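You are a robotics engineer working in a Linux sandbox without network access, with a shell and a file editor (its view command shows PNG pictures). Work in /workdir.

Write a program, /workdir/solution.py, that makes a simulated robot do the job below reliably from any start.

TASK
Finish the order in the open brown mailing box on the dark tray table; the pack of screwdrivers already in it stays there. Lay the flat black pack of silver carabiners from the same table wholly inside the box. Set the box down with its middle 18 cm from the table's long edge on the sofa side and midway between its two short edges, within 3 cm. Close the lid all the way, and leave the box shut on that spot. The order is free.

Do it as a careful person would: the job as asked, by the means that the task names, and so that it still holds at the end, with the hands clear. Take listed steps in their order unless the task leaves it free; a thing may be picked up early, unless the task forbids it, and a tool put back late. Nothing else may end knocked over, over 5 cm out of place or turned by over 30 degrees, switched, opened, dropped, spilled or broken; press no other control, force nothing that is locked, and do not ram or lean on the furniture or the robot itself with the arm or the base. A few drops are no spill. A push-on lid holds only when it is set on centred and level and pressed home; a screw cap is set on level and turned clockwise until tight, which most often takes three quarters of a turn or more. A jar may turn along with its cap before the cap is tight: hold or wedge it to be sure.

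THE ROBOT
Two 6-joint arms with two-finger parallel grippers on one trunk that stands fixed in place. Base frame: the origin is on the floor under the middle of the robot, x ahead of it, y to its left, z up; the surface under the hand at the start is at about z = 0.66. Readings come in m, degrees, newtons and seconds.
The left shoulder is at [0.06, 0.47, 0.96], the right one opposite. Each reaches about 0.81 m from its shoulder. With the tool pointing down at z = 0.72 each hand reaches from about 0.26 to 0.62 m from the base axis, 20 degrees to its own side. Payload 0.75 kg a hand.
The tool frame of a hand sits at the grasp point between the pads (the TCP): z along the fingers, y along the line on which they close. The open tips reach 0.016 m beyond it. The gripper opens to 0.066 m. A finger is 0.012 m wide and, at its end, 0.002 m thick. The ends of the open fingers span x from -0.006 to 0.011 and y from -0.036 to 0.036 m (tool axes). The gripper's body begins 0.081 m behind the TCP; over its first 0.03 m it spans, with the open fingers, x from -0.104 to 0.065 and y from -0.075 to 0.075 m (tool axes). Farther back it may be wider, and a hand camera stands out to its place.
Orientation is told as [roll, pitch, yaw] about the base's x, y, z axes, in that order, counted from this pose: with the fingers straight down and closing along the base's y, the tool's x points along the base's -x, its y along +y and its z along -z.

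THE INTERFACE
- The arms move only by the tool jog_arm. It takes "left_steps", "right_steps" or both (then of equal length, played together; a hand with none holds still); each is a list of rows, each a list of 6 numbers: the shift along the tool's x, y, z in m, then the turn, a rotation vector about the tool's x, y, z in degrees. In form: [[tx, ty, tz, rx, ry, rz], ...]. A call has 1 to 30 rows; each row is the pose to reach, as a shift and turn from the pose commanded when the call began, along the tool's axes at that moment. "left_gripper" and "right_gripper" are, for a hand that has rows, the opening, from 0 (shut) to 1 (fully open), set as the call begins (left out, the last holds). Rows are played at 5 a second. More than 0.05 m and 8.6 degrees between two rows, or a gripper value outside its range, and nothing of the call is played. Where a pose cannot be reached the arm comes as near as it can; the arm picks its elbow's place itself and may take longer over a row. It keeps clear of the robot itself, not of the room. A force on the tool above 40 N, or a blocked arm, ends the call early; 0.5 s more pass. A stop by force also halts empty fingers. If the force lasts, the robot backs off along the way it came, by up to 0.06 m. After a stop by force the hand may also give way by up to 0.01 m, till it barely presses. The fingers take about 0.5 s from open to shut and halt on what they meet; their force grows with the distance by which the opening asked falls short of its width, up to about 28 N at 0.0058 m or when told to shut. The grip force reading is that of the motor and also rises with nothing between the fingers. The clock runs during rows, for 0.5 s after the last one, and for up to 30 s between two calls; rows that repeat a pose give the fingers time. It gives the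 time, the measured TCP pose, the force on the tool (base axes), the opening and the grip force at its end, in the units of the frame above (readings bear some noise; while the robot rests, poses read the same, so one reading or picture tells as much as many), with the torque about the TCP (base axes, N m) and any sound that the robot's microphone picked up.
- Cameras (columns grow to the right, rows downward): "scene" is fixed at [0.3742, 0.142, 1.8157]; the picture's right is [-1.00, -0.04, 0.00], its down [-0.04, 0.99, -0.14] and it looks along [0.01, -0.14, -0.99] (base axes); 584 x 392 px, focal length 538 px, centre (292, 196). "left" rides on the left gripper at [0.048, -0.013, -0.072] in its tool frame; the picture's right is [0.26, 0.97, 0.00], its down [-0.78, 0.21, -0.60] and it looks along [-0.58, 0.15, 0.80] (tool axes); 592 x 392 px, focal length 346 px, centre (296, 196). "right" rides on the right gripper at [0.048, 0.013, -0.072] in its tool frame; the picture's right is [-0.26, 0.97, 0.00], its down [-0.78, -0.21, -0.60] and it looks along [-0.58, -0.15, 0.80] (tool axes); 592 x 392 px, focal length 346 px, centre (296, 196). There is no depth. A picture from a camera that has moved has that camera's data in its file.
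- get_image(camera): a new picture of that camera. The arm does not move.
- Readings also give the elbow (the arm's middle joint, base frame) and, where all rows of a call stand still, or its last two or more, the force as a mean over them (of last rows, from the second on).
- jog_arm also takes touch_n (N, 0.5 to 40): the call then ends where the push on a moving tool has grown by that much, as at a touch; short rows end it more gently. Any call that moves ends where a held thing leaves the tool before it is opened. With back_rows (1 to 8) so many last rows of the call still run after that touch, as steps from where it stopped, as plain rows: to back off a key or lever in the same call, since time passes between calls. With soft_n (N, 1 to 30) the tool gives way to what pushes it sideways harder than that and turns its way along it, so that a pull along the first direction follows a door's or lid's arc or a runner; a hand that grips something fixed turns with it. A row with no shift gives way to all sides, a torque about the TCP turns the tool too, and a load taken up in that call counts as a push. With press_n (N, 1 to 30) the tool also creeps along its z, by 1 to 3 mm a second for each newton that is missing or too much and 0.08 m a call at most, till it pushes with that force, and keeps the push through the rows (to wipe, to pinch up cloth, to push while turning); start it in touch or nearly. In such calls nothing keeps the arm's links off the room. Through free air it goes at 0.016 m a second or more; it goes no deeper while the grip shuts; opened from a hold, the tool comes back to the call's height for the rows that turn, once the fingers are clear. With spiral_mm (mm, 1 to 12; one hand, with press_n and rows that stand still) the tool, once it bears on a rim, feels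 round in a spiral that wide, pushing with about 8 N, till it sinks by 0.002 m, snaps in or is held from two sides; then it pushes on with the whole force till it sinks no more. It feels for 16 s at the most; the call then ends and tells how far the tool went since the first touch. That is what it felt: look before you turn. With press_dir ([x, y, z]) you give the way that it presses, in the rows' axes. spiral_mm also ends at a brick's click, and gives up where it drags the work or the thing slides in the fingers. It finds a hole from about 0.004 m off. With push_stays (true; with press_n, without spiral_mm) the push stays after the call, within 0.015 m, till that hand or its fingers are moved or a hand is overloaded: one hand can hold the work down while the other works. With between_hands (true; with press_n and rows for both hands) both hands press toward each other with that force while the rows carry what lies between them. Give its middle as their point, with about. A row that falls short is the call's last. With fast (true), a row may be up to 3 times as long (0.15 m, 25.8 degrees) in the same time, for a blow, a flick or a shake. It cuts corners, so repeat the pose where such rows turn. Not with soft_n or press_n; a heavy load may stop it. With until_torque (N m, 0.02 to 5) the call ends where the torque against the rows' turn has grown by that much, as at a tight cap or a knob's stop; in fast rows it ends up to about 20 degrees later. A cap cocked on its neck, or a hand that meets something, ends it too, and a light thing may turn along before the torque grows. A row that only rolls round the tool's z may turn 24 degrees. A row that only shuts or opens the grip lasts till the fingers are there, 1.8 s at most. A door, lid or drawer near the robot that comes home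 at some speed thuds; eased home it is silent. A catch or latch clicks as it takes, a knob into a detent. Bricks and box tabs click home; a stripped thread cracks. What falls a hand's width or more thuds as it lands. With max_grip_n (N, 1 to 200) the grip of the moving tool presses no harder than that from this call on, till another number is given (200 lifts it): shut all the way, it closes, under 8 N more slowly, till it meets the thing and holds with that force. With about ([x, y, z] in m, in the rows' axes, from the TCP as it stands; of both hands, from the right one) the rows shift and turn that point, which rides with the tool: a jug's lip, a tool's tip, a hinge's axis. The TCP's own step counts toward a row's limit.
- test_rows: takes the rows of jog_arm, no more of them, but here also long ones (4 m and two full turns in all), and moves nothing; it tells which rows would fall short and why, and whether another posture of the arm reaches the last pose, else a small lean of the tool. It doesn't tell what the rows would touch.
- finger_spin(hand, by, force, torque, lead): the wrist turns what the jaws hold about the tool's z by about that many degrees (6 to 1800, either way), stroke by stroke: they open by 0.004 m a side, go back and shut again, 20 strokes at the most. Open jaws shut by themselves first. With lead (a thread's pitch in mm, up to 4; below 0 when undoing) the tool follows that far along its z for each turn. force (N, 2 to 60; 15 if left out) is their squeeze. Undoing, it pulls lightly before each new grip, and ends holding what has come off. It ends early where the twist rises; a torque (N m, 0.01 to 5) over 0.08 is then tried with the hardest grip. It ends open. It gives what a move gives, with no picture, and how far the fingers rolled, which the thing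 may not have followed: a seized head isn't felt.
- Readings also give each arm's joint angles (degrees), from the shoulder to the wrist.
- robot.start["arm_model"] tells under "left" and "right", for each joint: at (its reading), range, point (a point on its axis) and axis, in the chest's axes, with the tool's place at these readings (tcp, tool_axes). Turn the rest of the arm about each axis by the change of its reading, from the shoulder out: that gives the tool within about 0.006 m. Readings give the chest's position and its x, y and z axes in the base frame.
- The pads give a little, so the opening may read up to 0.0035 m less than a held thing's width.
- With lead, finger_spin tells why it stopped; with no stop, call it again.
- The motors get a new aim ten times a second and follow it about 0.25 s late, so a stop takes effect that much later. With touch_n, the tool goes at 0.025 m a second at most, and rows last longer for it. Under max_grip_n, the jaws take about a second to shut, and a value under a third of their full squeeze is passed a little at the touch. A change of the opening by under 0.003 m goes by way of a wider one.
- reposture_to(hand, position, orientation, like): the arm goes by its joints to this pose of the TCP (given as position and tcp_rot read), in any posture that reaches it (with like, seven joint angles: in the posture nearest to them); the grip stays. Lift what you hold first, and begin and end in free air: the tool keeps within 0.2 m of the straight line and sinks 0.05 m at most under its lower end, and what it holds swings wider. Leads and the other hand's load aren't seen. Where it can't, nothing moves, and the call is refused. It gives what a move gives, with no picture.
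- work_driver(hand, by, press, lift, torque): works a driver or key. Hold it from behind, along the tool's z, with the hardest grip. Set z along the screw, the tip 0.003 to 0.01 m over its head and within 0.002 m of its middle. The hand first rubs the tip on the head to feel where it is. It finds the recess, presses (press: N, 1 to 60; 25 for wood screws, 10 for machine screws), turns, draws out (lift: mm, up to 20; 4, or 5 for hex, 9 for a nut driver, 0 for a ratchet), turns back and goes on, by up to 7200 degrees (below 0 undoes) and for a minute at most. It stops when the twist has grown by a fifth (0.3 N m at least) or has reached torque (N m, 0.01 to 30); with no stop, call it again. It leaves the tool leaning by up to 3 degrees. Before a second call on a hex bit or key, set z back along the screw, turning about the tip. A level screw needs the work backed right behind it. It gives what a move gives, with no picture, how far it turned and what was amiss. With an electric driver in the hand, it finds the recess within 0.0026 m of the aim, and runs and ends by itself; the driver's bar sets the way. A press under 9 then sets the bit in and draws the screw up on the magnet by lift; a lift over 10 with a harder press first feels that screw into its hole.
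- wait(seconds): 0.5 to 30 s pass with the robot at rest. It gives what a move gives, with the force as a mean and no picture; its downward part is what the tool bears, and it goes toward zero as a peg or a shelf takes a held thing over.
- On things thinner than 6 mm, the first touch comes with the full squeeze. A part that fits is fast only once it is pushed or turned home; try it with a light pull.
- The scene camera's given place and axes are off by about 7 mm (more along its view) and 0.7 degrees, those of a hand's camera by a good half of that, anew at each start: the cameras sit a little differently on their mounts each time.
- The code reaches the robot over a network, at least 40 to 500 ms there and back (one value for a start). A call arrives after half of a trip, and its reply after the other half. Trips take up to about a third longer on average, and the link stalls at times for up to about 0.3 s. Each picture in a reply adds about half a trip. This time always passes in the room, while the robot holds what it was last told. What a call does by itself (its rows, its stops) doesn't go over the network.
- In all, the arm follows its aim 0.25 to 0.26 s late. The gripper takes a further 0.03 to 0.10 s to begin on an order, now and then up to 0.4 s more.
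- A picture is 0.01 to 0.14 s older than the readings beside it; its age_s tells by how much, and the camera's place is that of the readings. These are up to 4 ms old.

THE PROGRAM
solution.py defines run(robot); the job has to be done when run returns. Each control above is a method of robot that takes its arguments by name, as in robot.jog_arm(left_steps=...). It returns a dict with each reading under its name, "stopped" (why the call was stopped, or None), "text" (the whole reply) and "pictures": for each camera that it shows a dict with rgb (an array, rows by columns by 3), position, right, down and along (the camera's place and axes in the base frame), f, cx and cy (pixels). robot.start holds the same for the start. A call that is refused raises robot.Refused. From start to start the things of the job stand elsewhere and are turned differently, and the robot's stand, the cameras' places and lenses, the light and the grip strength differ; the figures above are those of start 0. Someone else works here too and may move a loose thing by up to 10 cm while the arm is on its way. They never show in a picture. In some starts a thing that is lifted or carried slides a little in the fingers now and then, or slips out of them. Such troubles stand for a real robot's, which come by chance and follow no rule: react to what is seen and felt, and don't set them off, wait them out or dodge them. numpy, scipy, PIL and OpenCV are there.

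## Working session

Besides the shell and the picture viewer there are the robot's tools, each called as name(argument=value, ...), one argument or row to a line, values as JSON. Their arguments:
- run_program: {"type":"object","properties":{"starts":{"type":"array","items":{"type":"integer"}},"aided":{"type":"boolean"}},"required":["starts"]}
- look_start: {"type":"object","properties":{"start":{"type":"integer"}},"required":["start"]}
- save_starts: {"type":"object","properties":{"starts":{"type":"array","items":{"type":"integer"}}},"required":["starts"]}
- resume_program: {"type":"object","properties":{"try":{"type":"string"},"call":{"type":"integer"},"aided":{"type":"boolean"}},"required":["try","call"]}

Start 0 reads:
t: 0.0
left_position: [0.3244, 0.1419, 1.0439]
left_tcp_rot: [0.5, 0.5, 0.0]
left_wrist_force: [-0.2, 0.0, -1.1]
left_torque: [-0.05, -0.03, -0.01]
left_opening: 0.066
left_finger_force: 0.0
left_joint angles: [51.1, 12.6, 0.0, 76.7, 0.1, 91.4, 51.0]
left_elbow: [0.1378, 0.3741, 1.24]
right_position: [0.3343, -0.1173, 1.0423]
right_tcp_rot: [-0.7, 0.5, 0.0]
right_wrist_force: [-1.0, 0.0, 0.5]
right_torque: [0.03, 0.01, 0.05]
right_opening: 0.066
right_finger_force: 0.1
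right_joint angles: [52.2, 18.2, 0.0, 68.9, 0.0, 93.8, 52.1]
right_elbow: [0.152, -0.351, 1.2262]
chest position: [-0.0, -0.0001, 0.9601]
chest axes: [[1.0, -0.0002, 0.0], [0.0002, 1.0, 0.0], [0.0, 0.0, 1.0]]
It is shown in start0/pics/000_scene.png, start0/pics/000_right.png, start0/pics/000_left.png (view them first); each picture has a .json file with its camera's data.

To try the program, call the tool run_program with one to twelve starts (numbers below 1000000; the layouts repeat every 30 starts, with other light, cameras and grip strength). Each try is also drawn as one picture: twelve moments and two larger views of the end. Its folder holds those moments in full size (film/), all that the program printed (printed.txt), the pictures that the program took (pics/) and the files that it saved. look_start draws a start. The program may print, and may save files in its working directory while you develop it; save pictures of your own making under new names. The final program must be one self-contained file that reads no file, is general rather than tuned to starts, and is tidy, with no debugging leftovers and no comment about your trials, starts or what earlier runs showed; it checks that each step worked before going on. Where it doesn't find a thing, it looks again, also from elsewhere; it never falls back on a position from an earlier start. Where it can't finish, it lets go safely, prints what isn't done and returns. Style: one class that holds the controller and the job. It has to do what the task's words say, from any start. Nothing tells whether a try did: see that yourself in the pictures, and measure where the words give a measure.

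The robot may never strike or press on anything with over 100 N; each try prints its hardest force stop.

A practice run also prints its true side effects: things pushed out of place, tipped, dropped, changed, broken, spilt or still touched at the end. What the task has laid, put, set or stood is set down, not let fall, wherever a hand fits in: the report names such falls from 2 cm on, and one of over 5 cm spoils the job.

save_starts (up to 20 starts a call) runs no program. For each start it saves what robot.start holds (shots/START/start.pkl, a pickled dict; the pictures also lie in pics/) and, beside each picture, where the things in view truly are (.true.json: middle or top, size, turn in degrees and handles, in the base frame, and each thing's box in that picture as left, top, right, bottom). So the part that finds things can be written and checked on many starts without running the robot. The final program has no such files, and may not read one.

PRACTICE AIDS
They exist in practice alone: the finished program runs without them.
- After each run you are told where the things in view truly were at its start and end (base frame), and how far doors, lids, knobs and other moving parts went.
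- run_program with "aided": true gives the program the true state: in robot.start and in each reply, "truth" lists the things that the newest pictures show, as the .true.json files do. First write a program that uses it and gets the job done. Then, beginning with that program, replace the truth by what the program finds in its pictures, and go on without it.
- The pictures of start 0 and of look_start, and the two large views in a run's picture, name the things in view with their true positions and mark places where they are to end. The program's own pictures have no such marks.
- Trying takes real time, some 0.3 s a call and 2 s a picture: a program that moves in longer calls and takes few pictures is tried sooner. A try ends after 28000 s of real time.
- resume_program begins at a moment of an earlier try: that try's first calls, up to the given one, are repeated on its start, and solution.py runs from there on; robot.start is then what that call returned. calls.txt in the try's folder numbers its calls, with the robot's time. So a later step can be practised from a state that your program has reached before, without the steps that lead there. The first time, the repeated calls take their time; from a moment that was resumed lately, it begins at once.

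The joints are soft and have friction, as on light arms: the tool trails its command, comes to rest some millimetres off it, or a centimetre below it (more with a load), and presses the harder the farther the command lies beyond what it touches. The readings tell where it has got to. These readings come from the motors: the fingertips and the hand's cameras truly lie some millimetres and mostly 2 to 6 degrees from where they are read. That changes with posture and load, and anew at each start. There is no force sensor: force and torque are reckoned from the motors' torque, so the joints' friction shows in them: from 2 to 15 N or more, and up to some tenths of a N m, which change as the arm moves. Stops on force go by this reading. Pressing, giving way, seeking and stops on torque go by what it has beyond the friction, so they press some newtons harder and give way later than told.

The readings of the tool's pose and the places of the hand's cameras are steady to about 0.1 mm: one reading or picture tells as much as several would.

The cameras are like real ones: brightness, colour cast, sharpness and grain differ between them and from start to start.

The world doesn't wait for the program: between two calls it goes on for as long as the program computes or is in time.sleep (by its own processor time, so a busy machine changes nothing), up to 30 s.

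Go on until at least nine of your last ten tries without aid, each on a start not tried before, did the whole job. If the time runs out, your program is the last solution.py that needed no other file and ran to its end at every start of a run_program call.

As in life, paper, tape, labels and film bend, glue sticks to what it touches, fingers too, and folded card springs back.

```bash
cd /workdir && ls -laR . | head -50 && cat start0/pics/*.json; nproc; free -g; python3 -V
```

```text
.:
total 16
drwxr-xr-x  4 agent agent 4096 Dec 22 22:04 .
drwxr-xr-x 22 root  root  4096 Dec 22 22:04 ..
drwxr-xr-x  2 agent agent 4096 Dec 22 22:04 pics
drwxr-xr-x  3 agent agent 4096 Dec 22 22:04 start0

./pics:
total 8
drwxr-xr-x 2 agent agent 4096 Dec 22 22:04 .
drwxr-xr-x 4 agent agent 4096 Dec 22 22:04 ..

./start0:
total 12
drwxr-xr-x 3 agent agent 4096 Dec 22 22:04 .
drwxr-xr-x 4 agent agent 4096 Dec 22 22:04 ..
drwxr-xr-x 2 agent agent 4096 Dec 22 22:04 pics

./start0/pics:
total 1100
drwxr-xr-x 2 agent agent   4096 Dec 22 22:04 .
drwxr-xr-x 3 agent agent   4096 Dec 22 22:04 ..
-rw-r--r-- 1 agent agent    194 Jan  1  1970 000_left.json
-rw-r--r-- 1 agent agent 342813 Jan  1  1970 000_left.png
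-rw-r--r-- 1 agent agent    198 Jan  1  1970 000_right.json
-rw-r--r-- 1 agent agent 385757 Jan  1  1970 000_right.png
-rw-r--r-- 1 agent agent    198 Jan  1  1970 000_scene.json
-rw-r--r-- 1 agent agent 371782 Jan  1  1970 000_scene.png
{"position": [0.2766, 0.1274, 1.1158], "right": [-0.2553, 0.9668, 0.0097], "down": [0.7799, 0.2, 0.5932], "along": [0.5715, 0.159, -0.8051], "f": 346.0, "cx": 296.0, "cy": 196.0, "age_s": 0.029}{"position": [0.2861, -0.1034, 1.114], "right": [0.256, 0.9666, -0.0132], "down": [0.7802, -0.1985, 0.5932], "along": [0.5707, -0.1621, -0.805], "f": 346.0, "cx": 296.0, "cy": 196.0, "age_s": 0.021}{"position": [0.3742, 0.142, 1.8157], "right": [-0.9993, -0.0373, 0.0], "down": [-0.0369, 0.9898, -0.1376], "along": [0.0051, -0.1375, -0.9905], "f": 538.5, "cx": 292.0, "cy": 196.0, "age_s": 0.101}2
               total        used        free      shared  buff/cache   available
Mem:               3           0           3           0           0           3
Swap:              0           0           0
Python 3.13.15
```

View /workdir/start0/pics/000_scene.png

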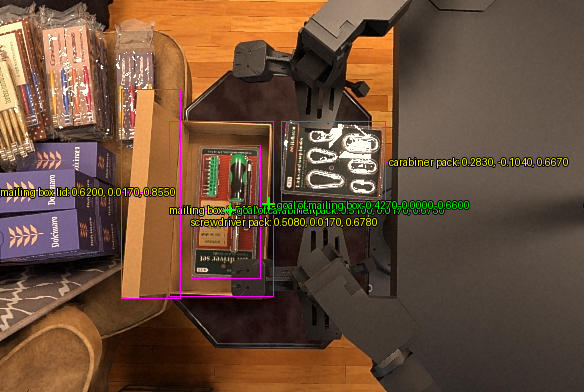

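View /workdir/start0/pics/000_right.png

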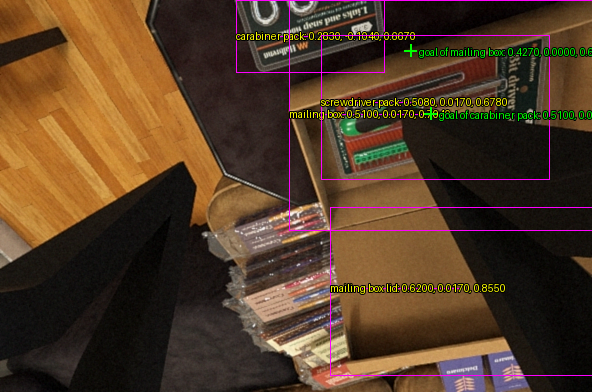

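View /workdir/start0/pics/000_left.png

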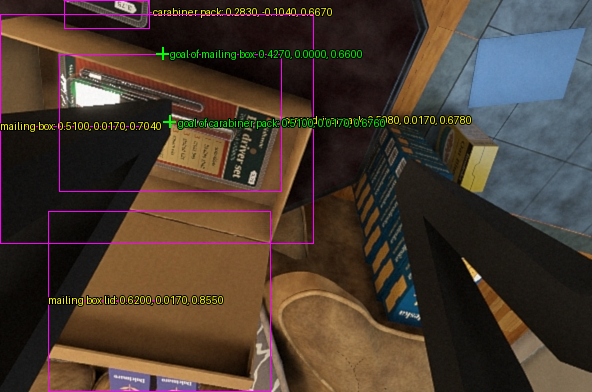

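save_starts(
  starts=[0,1,2,3,4,5,6,7,8,9,10,11,12,13,14,15,16,17,18,19],
)

```text
shots/0: start.pkl, pics/000_scene.true.json, pics/000_right.true.json, pics/000_left.true.json
shots/1: start.pkl, pics/000_scene.true.json, pics/000_right.true.json, pics/000_left.true.json
shots/2: start.pkl, pics/000_scene.true.json, pics/000_right.true.json, pics/000_left.true.json
shots/3: start.pkl, pics/000_scene.true.json, pics/000_right.true.json, pics/000_left.true.json
shots/4: start.pkl, pics/000_scene.true.json, pics/000_right.true.json, pics/000_left.true.json
shots/5: start.pkl, pics/000_scene.true.json, pics/000_right.true.json, pics/000_left.true.json
shots/6: start.pkl, pics/000_scene.true.json, pics/000_right.true.json, pics/000_left.true.json
shots/7: start.pkl, pics/000_scene.true.json, pics/000_right.true.json, pics/000_left.true.json
shots/8: start.pkl, pics/000_scene.true.json, pics/000_right.true.json, pics/000_left.true.json
shots/9: start.pkl, pics/000_scene.true.json, pics/000_right.true.json, pics/000_left.true.json
shots/10: start.pkl, pics/000_scene.true.json, pics/000_right.true.json, pics/000_left.true.json
shots/11: start.pkl, pics/000_scene.true.json, pics/000_right.true.json, pics/000_left.true.json
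shots/12: start.pkl, pics/000_scene.true.json, pics/000_right.true.json, pics/000_left.true.json
shots/13: start.pkl, pics/000_scene.true.json, pics/000_right.true.json, pics/000_left.true.json
shots/14: start.pkl, pics/000_scene.true.json, pics/000_right.true.json, pics/000_left.true.json
shots/15: start.pkl, pics/000_scene.true.json, pics/000_right.true.json, pics/000_left.true.json
shots/16: start.pkl, pics/000_scene.true.json, pics/000_right.true.json, pics/000_left.true.json
shots/17: start.pkl, pics/000_scene.true.json, pics/000_right.true.json, pics/000_left.true.json
shots/18: start.pkl, pics/000_scene.true.json, pics/000_right.true.json, pics/000_left.true.json
shots/19: start.pkl, pics/000_scene.true.json, pics/000_right.true.json, pics/000_left.true.json
```

save_starts(
  starts=[20,21,22,23,24,25,26,27,28,29,30,31,32,33,34,35,36,37,38,39],
)

```text
shots/20: start.pkl, pics/000_scene.true.json, pics/000_right.true.json, pics/000_left.true.json
shots/21: start.pkl, pics/000_scene.true.json, pics/000_right.true.json, pics/000_left.true.json
shots/22: start.pkl, pics/000_scene.true.json, pics/000_right.true.json, pics/000_left.true.json
shots/23: start.pkl, pics/000_scene.true.json, pics/000_right.true.json, pics/000_left.true.json
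shots/24: start.pkl, pics/000_scene.true.json, pics/000_right.true.json, pics/000_left.true.json
shots/25: start.pkl, pics/000_scene.true.json, pics/000_right.true.json, pics/000_left.true.json
shots/26: start.pkl, pics/000_scene.true.json, pics/000_right.true.json, pics/000_left.true.json
shots/27: start.pkl, pics/000_scene.true.json, pics/000_right.true.json, pics/000_left.true.json
shots/28: start.pkl, pics/000_scene.true.json, pics/000_right.true.json, pics/000_left.true.json
shots/29: start.pkl, pics/000_scene.true.json, pics/000_right.true.json, pics/000_left.true.json
shots/30: start.pkl, pics/000_scene.true.json, pics/000_right.true.json, pics/000_left.true.json
shots/31: start.pkl, pics/000_scene.true.json, pics/000_right.true.json, pics/000_left.true.json
shots/32: start.pkl, pics/000_scene.true.json, pics/000_right.true.json, pics/000_left.true.json
shots/33: start.pkl, pics/000_scene.true.json, pics/000_right.true.json, pics/000_left.true.json
shots/34: start.pkl, pics/000_scene.true.json, pics/000_right.true.json, pics/000_left.true.json
shots/35: start.pkl, pics/000_scene.true.json, pics/000_right.true.json, pics/000_left.true.json
shots/36: start.pkl, pics/000_scene.true.json, pics/000_right.true.json, pics/000_left.true.json
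shots/37: start.pkl, pics/000_scene.true.json, pics/000_right.true.json, pics/000_left.true.json
shots/38: start.pkl, pics/000_scene.true.json, pics/000_right.true.json, pics/000_left.true.json
shots/39: start.pkl, pics/000_scene.true.json, pics/000_right.true.json, pics/000_left.true.json
```

```bash
cd /workdir && ls shots/0 shots/0/pics; cat shots/0/pics/000_scene.true.json; echo; python3 -c "
import pickle,numpy as np
d=pickle.load(open('shots/0/start.pkl','rb'))
for k,v in d.items():
    if k=='pictures':
        for c,p in v.items(): print(c,{a:(b if a!='rgb' else b.shape) for a,b in p.items()})
    else: print(k,':',v)
"; pip list 2>/dev/null
```

```text
shots/0:
pics
start.pkl

shots/0/pics:
000_left.json
000_left.png
000_left.true.json
000_right.json
000_right.png
000_right.true.json
000_scene.json
000_scene.png
000_scene.true.json
{"time_s": 0.0, "things": [{"name": "carabiner pack", "centre": [0.283, -0.104, 0.667], "size": [0.162, 0.219, 0.014], "yaw": -92.0, "tilt": 0, "foot_top_z": [0.66, 0.673], "box": [281, 121, 385, 201]}, {"name": "mailing box", "centre": [0.51, 0.017, 0.704], "size": [0.345, 0.185, 0.088], "yaw": -90.0, "tilt": 0, "foot_top_z": [0.66, 0.748], "box": [169, 121, 273, 296]}, {"name": "tray table", "top": [0.407, 0.0, 0.66], "size": [0.54, 0.36], "yaw": -90.0}, {"name": "mailing box lid", "centre": [0.62, 0.017, 0.855], "handles": [[0.612, 0.017, 0.937]], "moves": "turns", "axis": [0.0, 1.0, 0.0], "pivot": [0.603, 0.017, 0.749], "now": 100.0, "shut_open": [0.0, 100.0], "box": [121, 89, 180, 298]}, {"name": "screwdriver pack", "centre": [0.508, 0.017, 0.678], "size": [0.132, 0.281, 0.028], "yaw": 0.0, "tilt": 0, "foot_top_z": [0.664, 0.692], "box": [191, 145, 260, 278]}]}
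stopped : None
text : t: 0.0
left_position: [0.3244, 0.1419, 1.0439]
left_tcp_rot: [0.5, 0.5, 0.0]
left_wrist_force: [-0.2, 0.0, -1.1]
left_torque: [-0.05, -0.03, -0.01]
left_opening: 0.066
left_finger_force: 0.0
left_joint angles: [51.1, 12.6, 0.0, 76.7, 0.1, 91.4, 51.0]
left_elbow: [0.1378, 0.3741, 1.24]
right_position: [0.3343, -0.1173, 1.0423]
right_tcp_rot: [-0.7, 0.5, 0.0]
right_wrist_force: [-1.0, 0.0, 0.5]
right_torque: [0.03, 0.01, 0.05]
right_opening: 0.066
right_finger_force: 0.1
right_joint angles: [52.2, 18.2, 0.0, 68.9, 0.0, 93.8, 52.1]
right_elbow: [0.152, -0.351, 1.2262]
chest position: [-0.0, -0.0001, 0.9601]
chest axes: [[1.0, -0.0002, 0.0], [0.0002, 1.0, 0.0], [0.0, 0.0, 1.0]]
t : 0.0
left_position : [0.3244, 0.1419, 1.0439]
left_tcp_rot : [0.5, 0.5, 0.0]
left_wrist_force : [-0.2, 0.0, -1.1]
left_torque : [-0.05, -0.03, -0.01]
left_opening : 0.066
left_finger_force : 0.0
left_joint angles : [51.1, 12.6, 0.0, 76.7, 0.1, 91.4, 51.0]
left_elbow : [0.1378, 0.3741, 1.24]
right_position : [0.3343, -0.1173, 1.0423]
right_tcp_rot : [-0.7, 0.5, 0.0]
right_wrist_force : [-1.0, 0.0, 0.5]
right_torque : [0.03, 0.01, 0.05]
right_opening : 0.066
right_finger_force : 0.1
right_joint angles : [52.2, 18.2, 0.0, 68.9, 0.0, 93.8, 52.1]
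right_elbow : [0.152, -0.351, 1.2262]
chest position : [-0.0, -0.0001, 0.9601]
chest axes : [[1.0, -0.0002, 0.0], [0.0002, 1.0, 0.0], [0.0, 0.0, 1.0]]
scene {'position': array([0.3742, 0.142 , 1.8157]), 'right': array([-0.9993, -0.0373,  0.    ]), 'down': array([-0.0369,  0.9898, -0.1376]), 'along': array([ 0.0051, -0.1375, -0.9905]), 'f': 538.5, 'cx': 292.0, 'cy': 196.0, 'age_s': 0.101, 'rgb': (392, 584, 3)}
right {'position': array([ 0.2861, -0.1034,  1.114 ]), 'right': array([ 0.256 ,  0.9666, -0.0132]), 'down': array([ 0.7802, -0.1985,  0.5932]), 'along': array([ 0.5707, -0.1621, -0.805 ]), 'f': 346.0, 'cx': 296.0, 'cy': 196.0, 'age_s': 0.021, 'rgb': (392, 592, 3)}
left {'position': array([0.2766, 0.1274, 1.1158]), 'right': array([-0.2553,  0.9668,  0.0097]), 'down': array([0.7799, 0.2   , 0.5932]), 'along': array([ 0.5715,  0.159 , -0.8051]), 'f': 346.0, 'cx': 296.0, 'cy': 196.0, 'age_s': 0.029, 'rgb': (392, 592, 3)}
arm_model : {'left': {'at': [51.11, 12.6, 0.01, 76.69, 0.1, 91.39, 51.05], 'range': [[-175.0, 175.0], [-104.0, 70.0], [0.0, 0.0], [2.0, 178.0], [-175.0, 175.0], [-105.0, 126.0], [-175.0, 175.0]], 'point': [[0.06, 0.47, -0.0481], [0.06, 0.47, 0.0], [0.06, 0.47, 0.0], [0.1376, 0.3738, 0.2798], [0.2631, 0.2182, 0.2823], [0.3259, 0.1403, 0.2835], [0.325, 0.1412, 0.1788]], 'axis': [[0.0, 0.0, -1.0], [0.7784, 0.6278, 0.0], [0.0, 0.0, 0.0], [0.7784, 0.6278, 0.0], [-0.6278, 0.7783, -0.0124], [0.7784, 0.6278, -0.0017], [0.0087, -0.0081, 0.9999]], 'slides': [False, False, False, False, False, False, False], 'tcp': [0.3242, 0.142, 0.0838], 'tool_axes': [[-1.0, 0.0003, 0.0079], [0.0004, 1.0, 0.0081], [-0.0079, 0.0081, -0.9999]]}, 'right': {'at': [52.15, 18.17, 0.0, 68.86, 0.0, 93.84, 52.09], 'range': [[-175.0, 175.0], [-104.0, 70.0], [0.0, 0.0], [2.0, 178.0], [-175.0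, 175.0], [-105.0, 126.0], [-175.0, 175.0]], 'point': [[0.06, -0.47, -0.048], [0.06, -0.47, 0.0], [0.06, -0.47, 0.0], [0.1521, -0.3515, 0.2665], [0.2747, -0.1937, 0.2769], [0.3359, -0.1149, 0.282], [0.335, -0.1161, 0.1773]], 'axis': [[0.0, 0.0, 1.0], [-0.7896, 0.6136, 0.0], [0.0, 0.0, 0.0], [-0.7896, 0.6136, 0.0], [0.6128, 0.7886, 0.0519], [-0.7896, 0.6136, 0.0001], [-0.0093, -0.0119, -0.9999]], 'slides': [False, False, False, False, False, False, False], 'tcp': [0.3342, -0.1173, 0.0823], 'tool_axes': [[-1.0, -0.0002, 0.0085], [-0.0003, 0.9999, -0.0119], [-0.0085, -0.0119, -0.9999]]}}
```

```bash
cd /workdir && python3 -c "
import json,pickle,numpy as np
for s in range(40):
    t=json.load(open(f'shots/{s}/pics/000_scene.true.json'))['things']
    d=pickle.load(open(f'shots/{s}/start.pkl','rb'))
    T={x['name']:x for x in t}
    p=T['carabiner pack'];b=T['mailing box'];tb=T['tray table'];l=T['mailing box lid'];sc=T.get('screwdriver pack',{})
    print(s,'P',p['centre'],p['size'],p['yaw'],'B',b['centre'],b['size'],b['yaw'],'T',tb['top'],tb['size'],tb['yaw'],'L',l['now'],'S',sc.get('centre'),sc.get('yaw'), [k for k in T if k not in ('carabiner pack','mailing box','tray table','mailing box lid','screwdriver pack')])
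for s in range(40):
    d=pickle.load(open(f'shots/{s}/start.pkl','rb'))
    c=d['pictures']['scene']
    print(s,c['position'],c['along'],c['right'],c['f'],c['rgb'].shape,d['pictures']['left']['f'],d['left_position'],d['right_position'],d['chest position'])
"
python3 -c "
from PIL import Image
import pickle
for k in range(3):
    W=Image.new('RGB',(584*3,392*4))
    for i in range(12):
        d=pickle.load(open(f'/workdir/shots/{k*12+i}/start.pkl','rb'))
        W.paste(Image.fromarray(d['pictures']['scene']['rgb']),(584*(i%3),392*(i//3)))
    W.save(f'/workdir/pics/m{k}.png')
"; python3 -c "import cv2,scipy,numpy;print(cv2.__version__,scipy.__version__,numpy.__version__)"; python3 -c "import matplotlib"
```

```text
0 P [0.283, -0.104, 0.667] [0.162, 0.219, 0.014] -92.0 B [0.51, 0.017, 0.704] [0.345, 0.185, 0.088] -90.0 T [0.407, 0.0, 0.66] [0.54, 0.36] -90.0 L 100.0 S [0.508, 0.017, 0.678] 0.0 []
1 P [0.299, -0.149, 0.667] [0.162, 0.219, 0.014] -177.0 B [0.496, 0.016, 0.704] [0.345, 0.185, 0.088] -90.0 T [0.407, 0.0, 0.66] [0.54, 0.36] -90.0 L 100.0 S [0.494, 0.016, 0.678] 0.0 []
2 P [0.265, -0.057, 0.667] [0.162, 0.219, 0.014] 4.0 B [0.477, 0.056, 0.704] [0.345, 0.185, 0.088] -90.0 T [0.407, 0.05, 0.66] [0.54, 0.36] -90.0 L 100.0 S [0.475, 0.056, 0.678] 0.0 []
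3 P [0.295, -0.072, 0.667] [0.162, 0.219, 0.014] -14.0 B [0.53, 0.03, 0.704] [0.345, 0.185, 0.088] -90.0 T [0.407, 0.05, 0.66] [0.54, 0.36] -90.0 L 100.0 S [0.528, 0.03, 0.678] 0.0 []
4 P [0.285, 0.056, 0.667] [0.162, 0.219, 0.014] -12.0 B [0.493, -0.004, 0.704] [0.345, 0.185, 0.088] -90.0 T [0.407, 0.0, 0.66] [0.54, 0.36] -90.0 L 100.0 S [0.491, -0.004, 0.678] 0.0 []
5 P [0.344, -0.142, 0.667] [0.162, 0.219, 0.014] 14.0 B [0.568, -0.054, 0.704] [0.345, 0.185, 0.088] -90.0 T [0.457, -0.05, 0.66] [0.54, 0.36] -90.0 L 100.0 S None None []
6 P [0.268, 0.012, 0.667] [0.162, 0.219, 0.014] 172.0 B [0.474, 0.019, 0.704] [0.345, 0.185, 0.088] -90.0 T [0.407, 0.0, 0.66] [0.54, 0.36] -90.0 L 100.0 S [0.472, 0.019, 0.678] 0.0 []
7 P [0.288, -0.07, 0.667] [0.162, 0.219, 0.014] 167.0 B [0.514, -0.033, 0.704] [0.345, 0.185, 0.088] -90.0 T [0.407, -0.05, 0.66] [0.54, 0.36] -90.0 L 100.0 S None None []
8 P [0.288, -0.027, 0.667] [0.162, 0.219, 0.014] -16.0 B [0.543, -0.044, 0.704] [0.345, 0.185, 0.088] -90.0 T [0.407, -0.05, 0.66] [0.54, 0.36] -90.0 L 100.0 S [0.541, -0.044, 0.678] 0.0 []
9 P [0.313, -0.047, 0.667] [0.162, 0.219, 0.014] -179.0 B [0.528, -0.042, 0.704] [0.345, 0.185, 0.088] -90.0 T [0.457, -0.05, 0.66] [0.54, 0.36] -90.0 L 100.0 S [0.526, -0.042, 0.678] 0.0 []
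10 P [0.301, -0.056, 0.667] [0.162, 0.219, 0.014] -9.0 B [0.506, 0.035, 0.704] [0.345, 0.185, 0.088] -90.0 T [0.407, 0.05, 0.66] [0.54, 0.36] -90.0 L 100.0 S [0.504, 0.035, 0.678] 0.0 []
11 P [0.276, 0.165, 0.667] [0.162, 0.219, 0.014] -132.0 B [0.325, 0.407, 0.704] [0.345, 0.185, 0.088] -45.0 T [0.252, 0.323, 0.66] [0.54, 0.36] -45.0 L 100.0 S None None ['tape measure card', 'tape measure']
12 P [0.342, 0.03, 0.667] [0.162, 0.219, 0.014] -174.0 B [0.58, 0.158, 0.704] [0.345, 0.185, 0.088] -90.0 T [0.457, 0.15, 0.66] [0.54, 0.36] -90.0 L 100.0 S None None []
13 P [0.286, -0.18, 0.667] [0.162, 0.219, 0.014] 7.0 B [0.547, -0.032, 0.704] [0.345, 0.185, 0.088] -90.0 T [0.407, -0.05, 0.66] [0.54, 0.36] -90.0 L 100.0 S None None []
14 P [0.285, -0.047, 0.667] [0.162, 0.219, 0.014] -176.0 B [0.484, -0.066, 0.704] [0.345, 0.185, 0.088] -90.0 T [0.407, -0.05, 0.66] [0.54, 0.36] -90.0 L 100.0 S [0.482, -0.066, 0.678] 0.0 []
15 P [0.296, -0.099, 0.667] [0.162, 0.219, 0.014] -176.0 B [0.488, 0.005, 0.704] [0.345, 0.185, 0.088] -90.0 T [0.407, 0.0, 0.66] [0.54, 0.36] -90.0 L 100.0 S [0.486, 0.005, 0.678] 0.0 []
16 P [0.307, -0.108, 0.667] [0.162, 0.219, 0.014] -3.0 B [0.529, 0.06, 0.704] [0.345, 0.185, 0.088] -90.0 T [0.407, 0.05, 0.66] [0.54, 0.36] -90.0 L 100.0 S [0.527, 0.06, 0.678] 0.0 []
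17 P [0.314, -0.015, 0.667] [0.162, 0.219, 0.014] -179.0 B [0.505, 0.037, 0.704] [0.345, 0.185, 0.088] -90.0 T [0.407, 0.05, 0.66] [0.54, 0.36] -90.0 L 100.0 S [0.503, 0.037, 0.678] 0.0 []
18 P [0.334, -0.003, 0.667] [0.162, 0.219, 0.014] -162.0 B [0.577, 0.065, 0.704] [0.345, 0.185, 0.088] -90.0 T [0.457, 0.05, 0.66] [0.54, 0.36] -90.0 L 100.0 S None None []
19 P [0.34, -0.03, 0.667] [0.162, 0.219, 0.014] 0.0 B [0.536, 0.06, 0.704] [0.345, 0.185, 0.088] -90.0 T [0.457, 0.05, 0.66] [0.54, 0.36] -90.0 L 100.0 S None None []
20 P [0.28, -0.091, 0.667] [0.162, 0.219, 0.014] 168.0 B [0.507, -0.061, 0.704] [0.345, 0.185, 0.088] -90.0 T [0.407, -0.05, 0.66] [0.54, 0.36] -90.0 L 100.0 S None None []
21 P [0.281, -0.119, 0.667] [0.162, 0.219, 0.014] 168.0 B [0.497, -0.004, 0.704] [0.345, 0.185, 0.088] -90.0 T [0.407, 0.0, 0.66] [0.54, 0.36] -90.0 L 100.0 S None None []
22 P [0.303, -0.116, 0.667] [0.162, 0.219, 0.014] -106.0 B [0.536, -0.038, 0.704] [0.345, 0.185, 0.088] -90.0 T [0.407, -0.05, 0.66] [0.54, 0.36] -90.0 L 100.0 S [0.534, -0.038, 0.678] 0.0 []
23 P [0.264, -0.093, 0.667] [0.162, 0.219, 0.014] 179.0 B [0.498, 0.012, 0.704] [0.345, 0.185, 0.088] -90.0 T [0.407, 0.0, 0.66] [0.54, 0.36] -90.0 L 100.0 S None None []
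24 P [0.284, -0.096, 0.667] [0.162, 0.219, 0.014] 86.0 B [0.538, -0.02, 0.704] [0.345, 0.185, 0.088] -90.0 T [0.407, 0.0, 0.66] [0.54, 0.36] -90.0 L 100.0 S [0.536, -0.02, 0.678] 0.0 []
25 P [0.273, -0.117, 0.667] [0.162, 0.219, 0.014] 10.0 B [0.496, 0.017, 0.704] [0.345, 0.185, 0.088] -90.0 T [0.407, 0.0, 0.66] [0.54, 0.36] -90.0 L 100.0 S [0.494, 0.017, 0.678] 0.0 []
26 P [0.3, -0.056, 0.667] [0.162, 0.219, 0.014] -3.0 B [0.503, -0.015, 0.704] [0.345, 0.185, 0.088] -90.0 T [0.407, 0.0, 0.66] [0.54, 0.36] -90.0 L 100.0 S [0.501, -0.015, 0.678] 0.0 []
27 P [0.34, -0.13, 0.667] [0.162, 0.219, 0.014] 0.0 B [0.529, -0.033, 0.704] [0.345, 0.185, 0.088] -90.0 T [0.457, -0.05, 0.66] [0.54, 0.36] -90.0 L 100.0 S None None []
28 P [0.291, -0.02, 0.667] [0.162, 0.219, 0.014] -14.0 B [0.543, 0.039, 0.704] [0.345, 0.185, 0.088] -90.0 T [0.407, 0.05, 0.66] [0.54, 0.36] -90.0 L 100.0 S None None []
29 P [0.294, -0.043, 0.667] [0.162, 0.219, 0.014] 137.0 B [0.541, -0.045, 0.704] [0.345, 0.185, 0.088] -90.0 T [0.407, -0.05, 0.66] [0.54, 0.36] -90.0 L 100.0 S None None []
30 P [0.283, -0.104, 0.667] [0.162, 0.219, 0.014] -92.0 B [0.51, 0.017, 0.704] [0.345, 0.185, 0.088] -90.0 T [0.407, 0.0, 0.66] [0.54, 0.36] -90.0 L 100.0 S [0.508, 0.017, 0.678] 0.0 []
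31 P [0.299, -0.149, 0.667] [0.162, 0.219, 0.014] -177.0 B [0.496, 0.016, 0.704] [0.345, 0.185, 0.088] -90.0 T [0.407, 0.0, 0.66] [0.54, 0.36] -90.0 L 100.0 S [0.494, 0.016, 0.678] 0.0 []
32 P [0.265, -0.057, 0.667] [0.162, 0.219, 0.014] 4.0 B [0.477, 0.056, 0.704] [0.345, 0.185, 0.088] -90.0 T [0.407, 0.05, 0.66] [0.54, 0.36] -90.0 L 100.0 S [0.475, 0.056, 0.678] 0.0 []
33 P [0.295, -0.072, 0.667] [0.162, 0.219, 0.014] -14.0 B [0.53, 0.03, 0.704] [0.345, 0.185, 0.088] -90.0 T [0.407, 0.05, 0.66] [0.54, 0.36] -90.0 L 100.0 S [0.528, 0.03, 0.678] 0.0 []
34 P [0.285, 0.056, 0.667] [0.162, 0.219, 0.014] -12.0 B [0.493, -0.004, 0.704] [0.345, 0.185, 0.088] -90.0 T [0.407, 0.0, 0.66] [0.54, 0.36] -90.0 L 100.0 S [0.491, -0.004, 0.678] 0.0 []
35 P [0.344, -0.142, 0.667] [0.162, 0.219, 0.014] 14.0 B [0.568, -0.054, 0.704] [0.345, 0.185, 0.088] -90.0 T [0.457, -0.05, 0.66] [0.54, 0.36] -90.0 L 100.0 S None None []
36 P [0.268, 0.012, 0.667] [0.162, 0.219, 0.014] 172.0 B [0.474, 0.019, 0.704] [0.345, 0.185, 0.088] -90.0 T [0.407, 0.0, 0.66] [0.54, 0.36] -90.0 L 100.0 S [0.472, 0.019, 0.678] 0.0 []
37 P [0.288, -0.07, 0.667] [0.162, 0.219, 0.014] 167.0 B [0.514, -0.033, 0.704] [0.345, 0.185, 0.088] -90.0 T [0.407, -0.05, 0.66] [0.54, 0.36] -90.0 L 100.0 S [0.512, -0.033, 0.678] 0.0 []
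38 P [0.288, -0.027, 0.667] [0.162, 0.219, 0.014] -16.0 B [0.543, -0.044, 0.704] [0.345, 0.185, 0.088] -90.0 T [0.407, -0.05, 0.66] [0.54, 0.36] -90.0 L 100.0 S None None []
39 P [0.313, -0.047, 0.667] [0.162, 0.219, 0.014] -179.0 B [0.528, -0.042, 0.704] [0.345, 0.185, 0.088] -90.0 T [0.457, -0.05, 0.66] [0.54, 0.36] -90.0 L 100.0 S [0.526, -0.042, 0.678] 0.0 []
0 [0.3742 0.142  1.8157] [ 0.0051 -0.1375 -0.9905] [-0.9993 -0.0373  0.    ] 538.5 (392, 584, 3) 346.0 [0.3244, 0.1419, 1.0439] [0.3343, -0.1173, 1.0423] [-0.0, -0.0001, 0.9601]
1 [ 0.0769 -0.0516  1.7866] [ 0.3191  0.0756 -0.9447] [ 0.2304 -0.9731  0.    ] 391.7 (392, 584, 3) 346.0 [0.2704, 0.1066, 1.084] [0.3128, -0.1657, 1.0432] [0.0002, 0.0001, 0.9599]
2 [0.3978 0.1536 1.8286] [-0.0392 -0.1076 -0.9934] [-0.9397  0.3421  0.    ] 538.5 (392, 584, 3) 346.0 [0.3116, 0.1696, 1.1082] [0.335, -0.1144, 1.0427] [-0.0, -0.0001, 0.9602]
3 [ 0.063  -0.0397  1.7683] [ 0.327   0.1273 -0.9364] [ 0.3628 -0.9319  0.    ] 368.6 (392, 584, 3) 346.0 [0.3115, 0.1695, 1.1041] [0.3316, -0.1226, 1.0434] [0.0, 0.0001, 0.9599]
4 [ 0.3736 -0.0642  1.8263] [ 0.0122  0.0421 -0.999 ] [-2.000e-04 -9.991e-01 -4.210e-02] 404.7 (392, 584, 3) 346.0 [0.3336, 0.1201, 1.0428] [0.3256, -0.1396, 1.0437] [0.0, -0.0002, 0.9599]
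5 [ 0.4082 -0.3174  1.7771] [ 0.0215  0.2216 -0.9749] [ 0.9953 -0.0966  0.    ] 538.5 (392, 584, 3) 346.0 [0.3441, 0.085, 1.0419] [0.3124, -0.1668, 1.0438] [-0.0001, 0.0001, 0.9601]
6 [0.3247 0.1874 1.8179] [ 0.0216 -0.1945 -0.9807] [-0.9939 -0.1105  0.    ] 538.5 (392, 584, 3) 346.0 [0.322, 0.1478, 1.0437] [0.334, -0.1177, 1.0431] [-0.0001, 0.0001, 0.96]
7 [0.3641 0.0645 1.8127] [ 0.0182 -0.1393 -0.9901] [-0.9916 -0.1292  0.    ] 538.5 (392, 584, 3) 346.0 [0.2715, 0.104, 1.0932] [0.3139, -0.1643, 1.0692] [-0.0, -0.0002, 0.9599]
8 [0.4279 0.006  1.8096] [-0.0411 -0.0537 -0.9977] [-0.7939  0.608   0.    ] 538.5 (392, 584, 3) 346.0 [0.336, 0.1125, 1.0425] [0.3622, -0.2098, 1.0442] [0.0001, 0.0, 0.9601]
9 [0.4281 0.1702 1.8091] [-0.0178 -0.1721 -0.9849] [-0.9947  0.1032  0.    ] 538.5 (392, 584, 3) 346.0 [0.3381, 0.1064, 1.0428] [0.3676, -0.1992, 1.0432] [-0.0001, -0.0, 0.9599]
10 [0.3562 0.1532 1.8156] [ 0.057  -0.1242 -0.9906] [-0.9089 -0.417   0.    ] 487.7 (392, 584, 3) 346.0 [0.3181, 0.1562, 1.0716] [0.341, -0.0967, 1.0425] [0.0, -0.0001, 0.9601]
11 [0.4168 0.1285 1.9482] [-0.0977  0.0982 -0.9904] [0.7089 0.7053 0.    ] 538.5 (392, 584, 3) 346.0 [0.2819, 0.4224, 1.133] [0.3962, -0.4697, 1.037] [-0.0, -0.0, 0.9599]
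12 [0.4862 0.2289 1.8063] [-0.0297 -0.1576 -0.9871] [-0.9827  0.1852  0.    ] 528.9 (392, 584, 3) 346.0 [0.3384, 0.247, 1.0972] [0.284, -0.0596, 1.0896] [0.0, -0.0, 0.9601]
13 [ 0.4953 -0.0591  1.8007] [-0.1178 -0.0179 -0.9929] [-0.1502  0.9887  0.    ] 410.1 (392, 584, 3) 346.0 [0.2731, 0.098, 1.0766] [0.439, -0.3141, 1.0431] [0.0001, -0.0, 0.96]
14 [ 0.3394 -0.1524  1.8247] [ 0.0284  0.1444 -0.9891] [ 0.9812 -0.1929  0.    ] 538.5 (392, 584, 3) 346.0 [0.2849, 0.0561, 1.0809] [0.3407, -0.2421, 1.0441] [-0.0001, -0.0001, 0.9599]
15 [-0.1132 -0.0475  2.0979] [ 0.3826  0.0429 -0.9229] [ 0.1113 -0.9938  0.    ] 538.5 (392, 584, 3) 346.0 [0.3399, 0.1003, 1.0427] [0.2753, -0.0932, 1.0916] [0.0, 0.0001, 0.96]
16 [0.3523 0.1482 1.8072] [ 0.0806 -0.1318 -0.988 ] [-0.8532 -0.5217  0.    ] 449.7 (392, 584, 3) 346.0 [0.3277, 0.1352, 1.043] [0.2747, -0.0947, 1.1029] [0.0, -0.0001, 0.96]
17 [ 0.0959 -0.1183  1.7662] [ 0.3254  0.1794 -0.9284] [ 0.4828 -0.8757  0.    ] 427.8 (392, 584, 3) 346.0 [0.317, 0.1592, 1.0662] [0.3385, -0.1033, 1.043] [0.0001, -0.0002, 0.96]
18 [0.1914 0.1263 1.7957] [ 0.2755 -0.1194 -0.9539] [-0.3976 -0.9176  0.    ] 426.8 (392, 584, 3) 346.0 [0.3215, 0.1494, 1.0433] [0.2792, -0.0793, 1.0628] [-0.0001, -0.0003, 0.9599]
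19 [0.473  0.2269 1.8061] [-0.0431 -0.1911 -0.9806] [-0.9755  0.2201  0.    ] 538.5 (392, 584, 3) 346.0 [0.3182, 0.1554, 1.0693] [0.2814, -0.0717, 1.096] [0.0001, -0.0, 0.9599]
20 [ 0.4863 -0.2109  1.7956] [-0.0961  0.1549 -0.9832] [0.8498 0.5272 0.    ] 491.5 (392, 584, 3) 346.0 [0.2726, 0.1004, 1.1042] [0.3002, -0.188, 1.1098] [-0.0001, 0.0001, 0.96]
21 [ 0.3679 -0.0596  1.8245] [-0.002   0.0148 -0.9999] [ 0.     -0.9999 -0.0148] 433.3 (392, 584, 3) 346.0 [0.2762, 0.0893, 1.0656] [0.2631, -0.123, 1.0808] [0.0, -0.0, 0.96]
22 [-0.0119 -0.0534  2.1129] [ 0.3225  0.0103 -0.9465] [ 0.0318 -0.9995  0.    ] 538.5 (392, 584, 3) 346.0 [0.2815, 0.071, 1.0934] [0.3198, -0.152, 1.0435] [-0.0, 0.0001, 0.96]
23 [ 0.3775 -0.0649  1.8284] [-0.0224  0.026  -0.9994] [ 0.     -0.9997 -0.026 ] 424.8 (392, 584, 3) 346.0 [0.2745, 0.0949, 1.104] [0.2658, -0.1149, 1.0708] [0.0001, 0.0002, 0.96]
24 [ 0.4731 -0.2036  1.7802] [-0.0659  0.1592 -0.985 ] [0.924  0.3824 0.    ] 538.5 (392, 584, 3) 346.0 [0.272, 0.1011, 1.0764] [0.3168, -0.1592, 1.0432] [-0.0, -0.0001, 0.9602]
25 [-0.0125  0.0336  1.7697] [ 0.4169 -0.0164 -0.9088] [-0.0393 -0.9992  0.    ] 396.0 (392, 584, 3) 346.0 [0.3319, 0.1233, 1.0429] [0.2705, -0.1036, 1.0889] [0.0002, 0.0, 0.96]
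26 [0.2388 0.0146 1.8177] [ 0.16   -0.0075 -0.9871] [-0.0469 -0.9989  0.    ] 412.2 (392, 584, 3) 346.0 [0.3428, 0.0905, 1.0421] [0.3127, -0.1675, 1.0635] [-0.0, 0.0001, 0.96]
27 [0.4343 0.0665 1.8214] [-0.0108 -0.096  -0.9953] [-0.9937  0.112   0.    ] 538.5 (392, 584, 3) 346.0 [0.2768, 0.0876, 1.0933] [0.3064, -0.1778, 1.1248] [0.0002, -0.0, 0.96]
28 [0.4617 0.0111 1.8061] [-0.0815 -0.0094 -0.9966] [-0.1151  0.9934  0.    ] 404.9 (392, 584, 3) 346.0 [0.266, 0.1163, 1.0707] [0.2628, -0.123, 1.0949] [0.0, 0.0, 0.9599]
29 [ 0.4077 -0.0879  1.8075] [-0.0075  0.0311 -0.9995] [ 0.     -0.9995 -0.0311] 408.8 (392, 584, 3) 346.0 [0.3403, 0.0988, 1.0422] [0.31, -0.1714, 1.0839] [-0.0001, -0.0, 0.9601]
30 [0.3251 0.363  2.1249] [ 0.0196 -0.2344 -0.9719] [-0.9965 -0.0831  0.    ] 538.5 (392, 584, 3) 346.0 [0.323, 0.145, 1.0436] [0.3147, -0.1636, 1.1116] [0.0001, -0.0001, 0.96]
31 [0.1618 0.0047 1.8084] [ 0.2414  0.0014 -0.9704] [ 0.006 -1.     0.   ] 408.5 (392, 584, 3) 346.0 [0.3397, 0.1023, 1.0428] [0.3261, -0.1373, 1.0429] [0.0001, -0.0001, 0.9599]
32 [0.4285 0.272  1.8032] [-0.0594 -0.2461 -0.9674] [-0.9721  0.2346  0.    ] 538.5 (392, 584, 3) 346.0 [0.3491, 0.2313, 1.0432] [0.2756, -0.0899, 1.0661] [0.0, -0.0001, 0.96]
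33 [0.3063 0.2348 1.7972] [ 0.0719 -0.1494 -0.9862] [-0.9011 -0.4337  0.    ] 471.5 (392, 584, 3) 346.0 [0.3152, 0.1623, 1.103] [0.3378, -0.105, 1.0431] [0.0001, -0.0, 0.9601]
34 [0.0693 0.0205 1.7957] [ 0.3281  0.0139 -0.9445] [ 0.0425 -0.9991  0.    ] 399.0 (392, 584, 3) 346.0 [0.3201, 0.1522, 1.0436] [0.3282, -0.1329, 1.0432] [0.0001, -0.0001, 0.9601]
35 [ 0.1345 -0.1357  1.7773] [ 0.3186  0.1242 -0.9397] [ 0.3632 -0.9317  0.    ] 393.6 (392, 584, 3) 346.0 [0.2854, 0.0541, 1.0648] [0.3459, -0.2355, 1.0717] [-0.0001, -0.0001, 0.96]
36 [ 0.011  -0.0452  1.7881] [ 0.3604  0.1239 -0.9245] [ 0.3252 -0.9456  0.    ] 425.7 (392, 584, 3) 346.0 [0.2734, 0.0978, 1.0639] [0.3416, -0.0925, 1.0425] [0.0001, 0.0001, 0.96]
37 [ 0.2714 -0.17    1.8103] [ 0.127   0.1767 -0.976 ] [ 0.8121 -0.5835  0.    ] 538.5 (392, 584, 3) 346.0 [0.3356, 0.1145, 1.0423] [0.3131, -0.1653, 1.0438] [0.0001, 0.0001, 0.9601]
38 [ 0.3013 -0.2903  1.7813] [ 0.0817  0.2608 -0.9619] [ 0.9542 -0.299   0.    ] 538.5 (392, 584, 3) 346.0 [0.3376, 0.107, 1.0423] [0.3502, -0.2298, 1.0845] [0.0, 0.0001, 0.9599]
39 [ 0.2467 -0.1144  1.8309] [ 0.1838  0.0603 -0.9811] [ 0.3116 -0.9502  0.    ] 437.3 (392, 584, 3) 346.0 [0.34, 0.1002, 1.0429] [0.3489, -0.2302, 1.0436] [-0.0001, -0.0, 0.96]
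4.12.0 1.16.1 2.3.5Traceback (most recent call last):
  File "<string>", line 1, in <module>
    import matplotlib
ModuleNotFoundError: No module named 'matplotlib'
```

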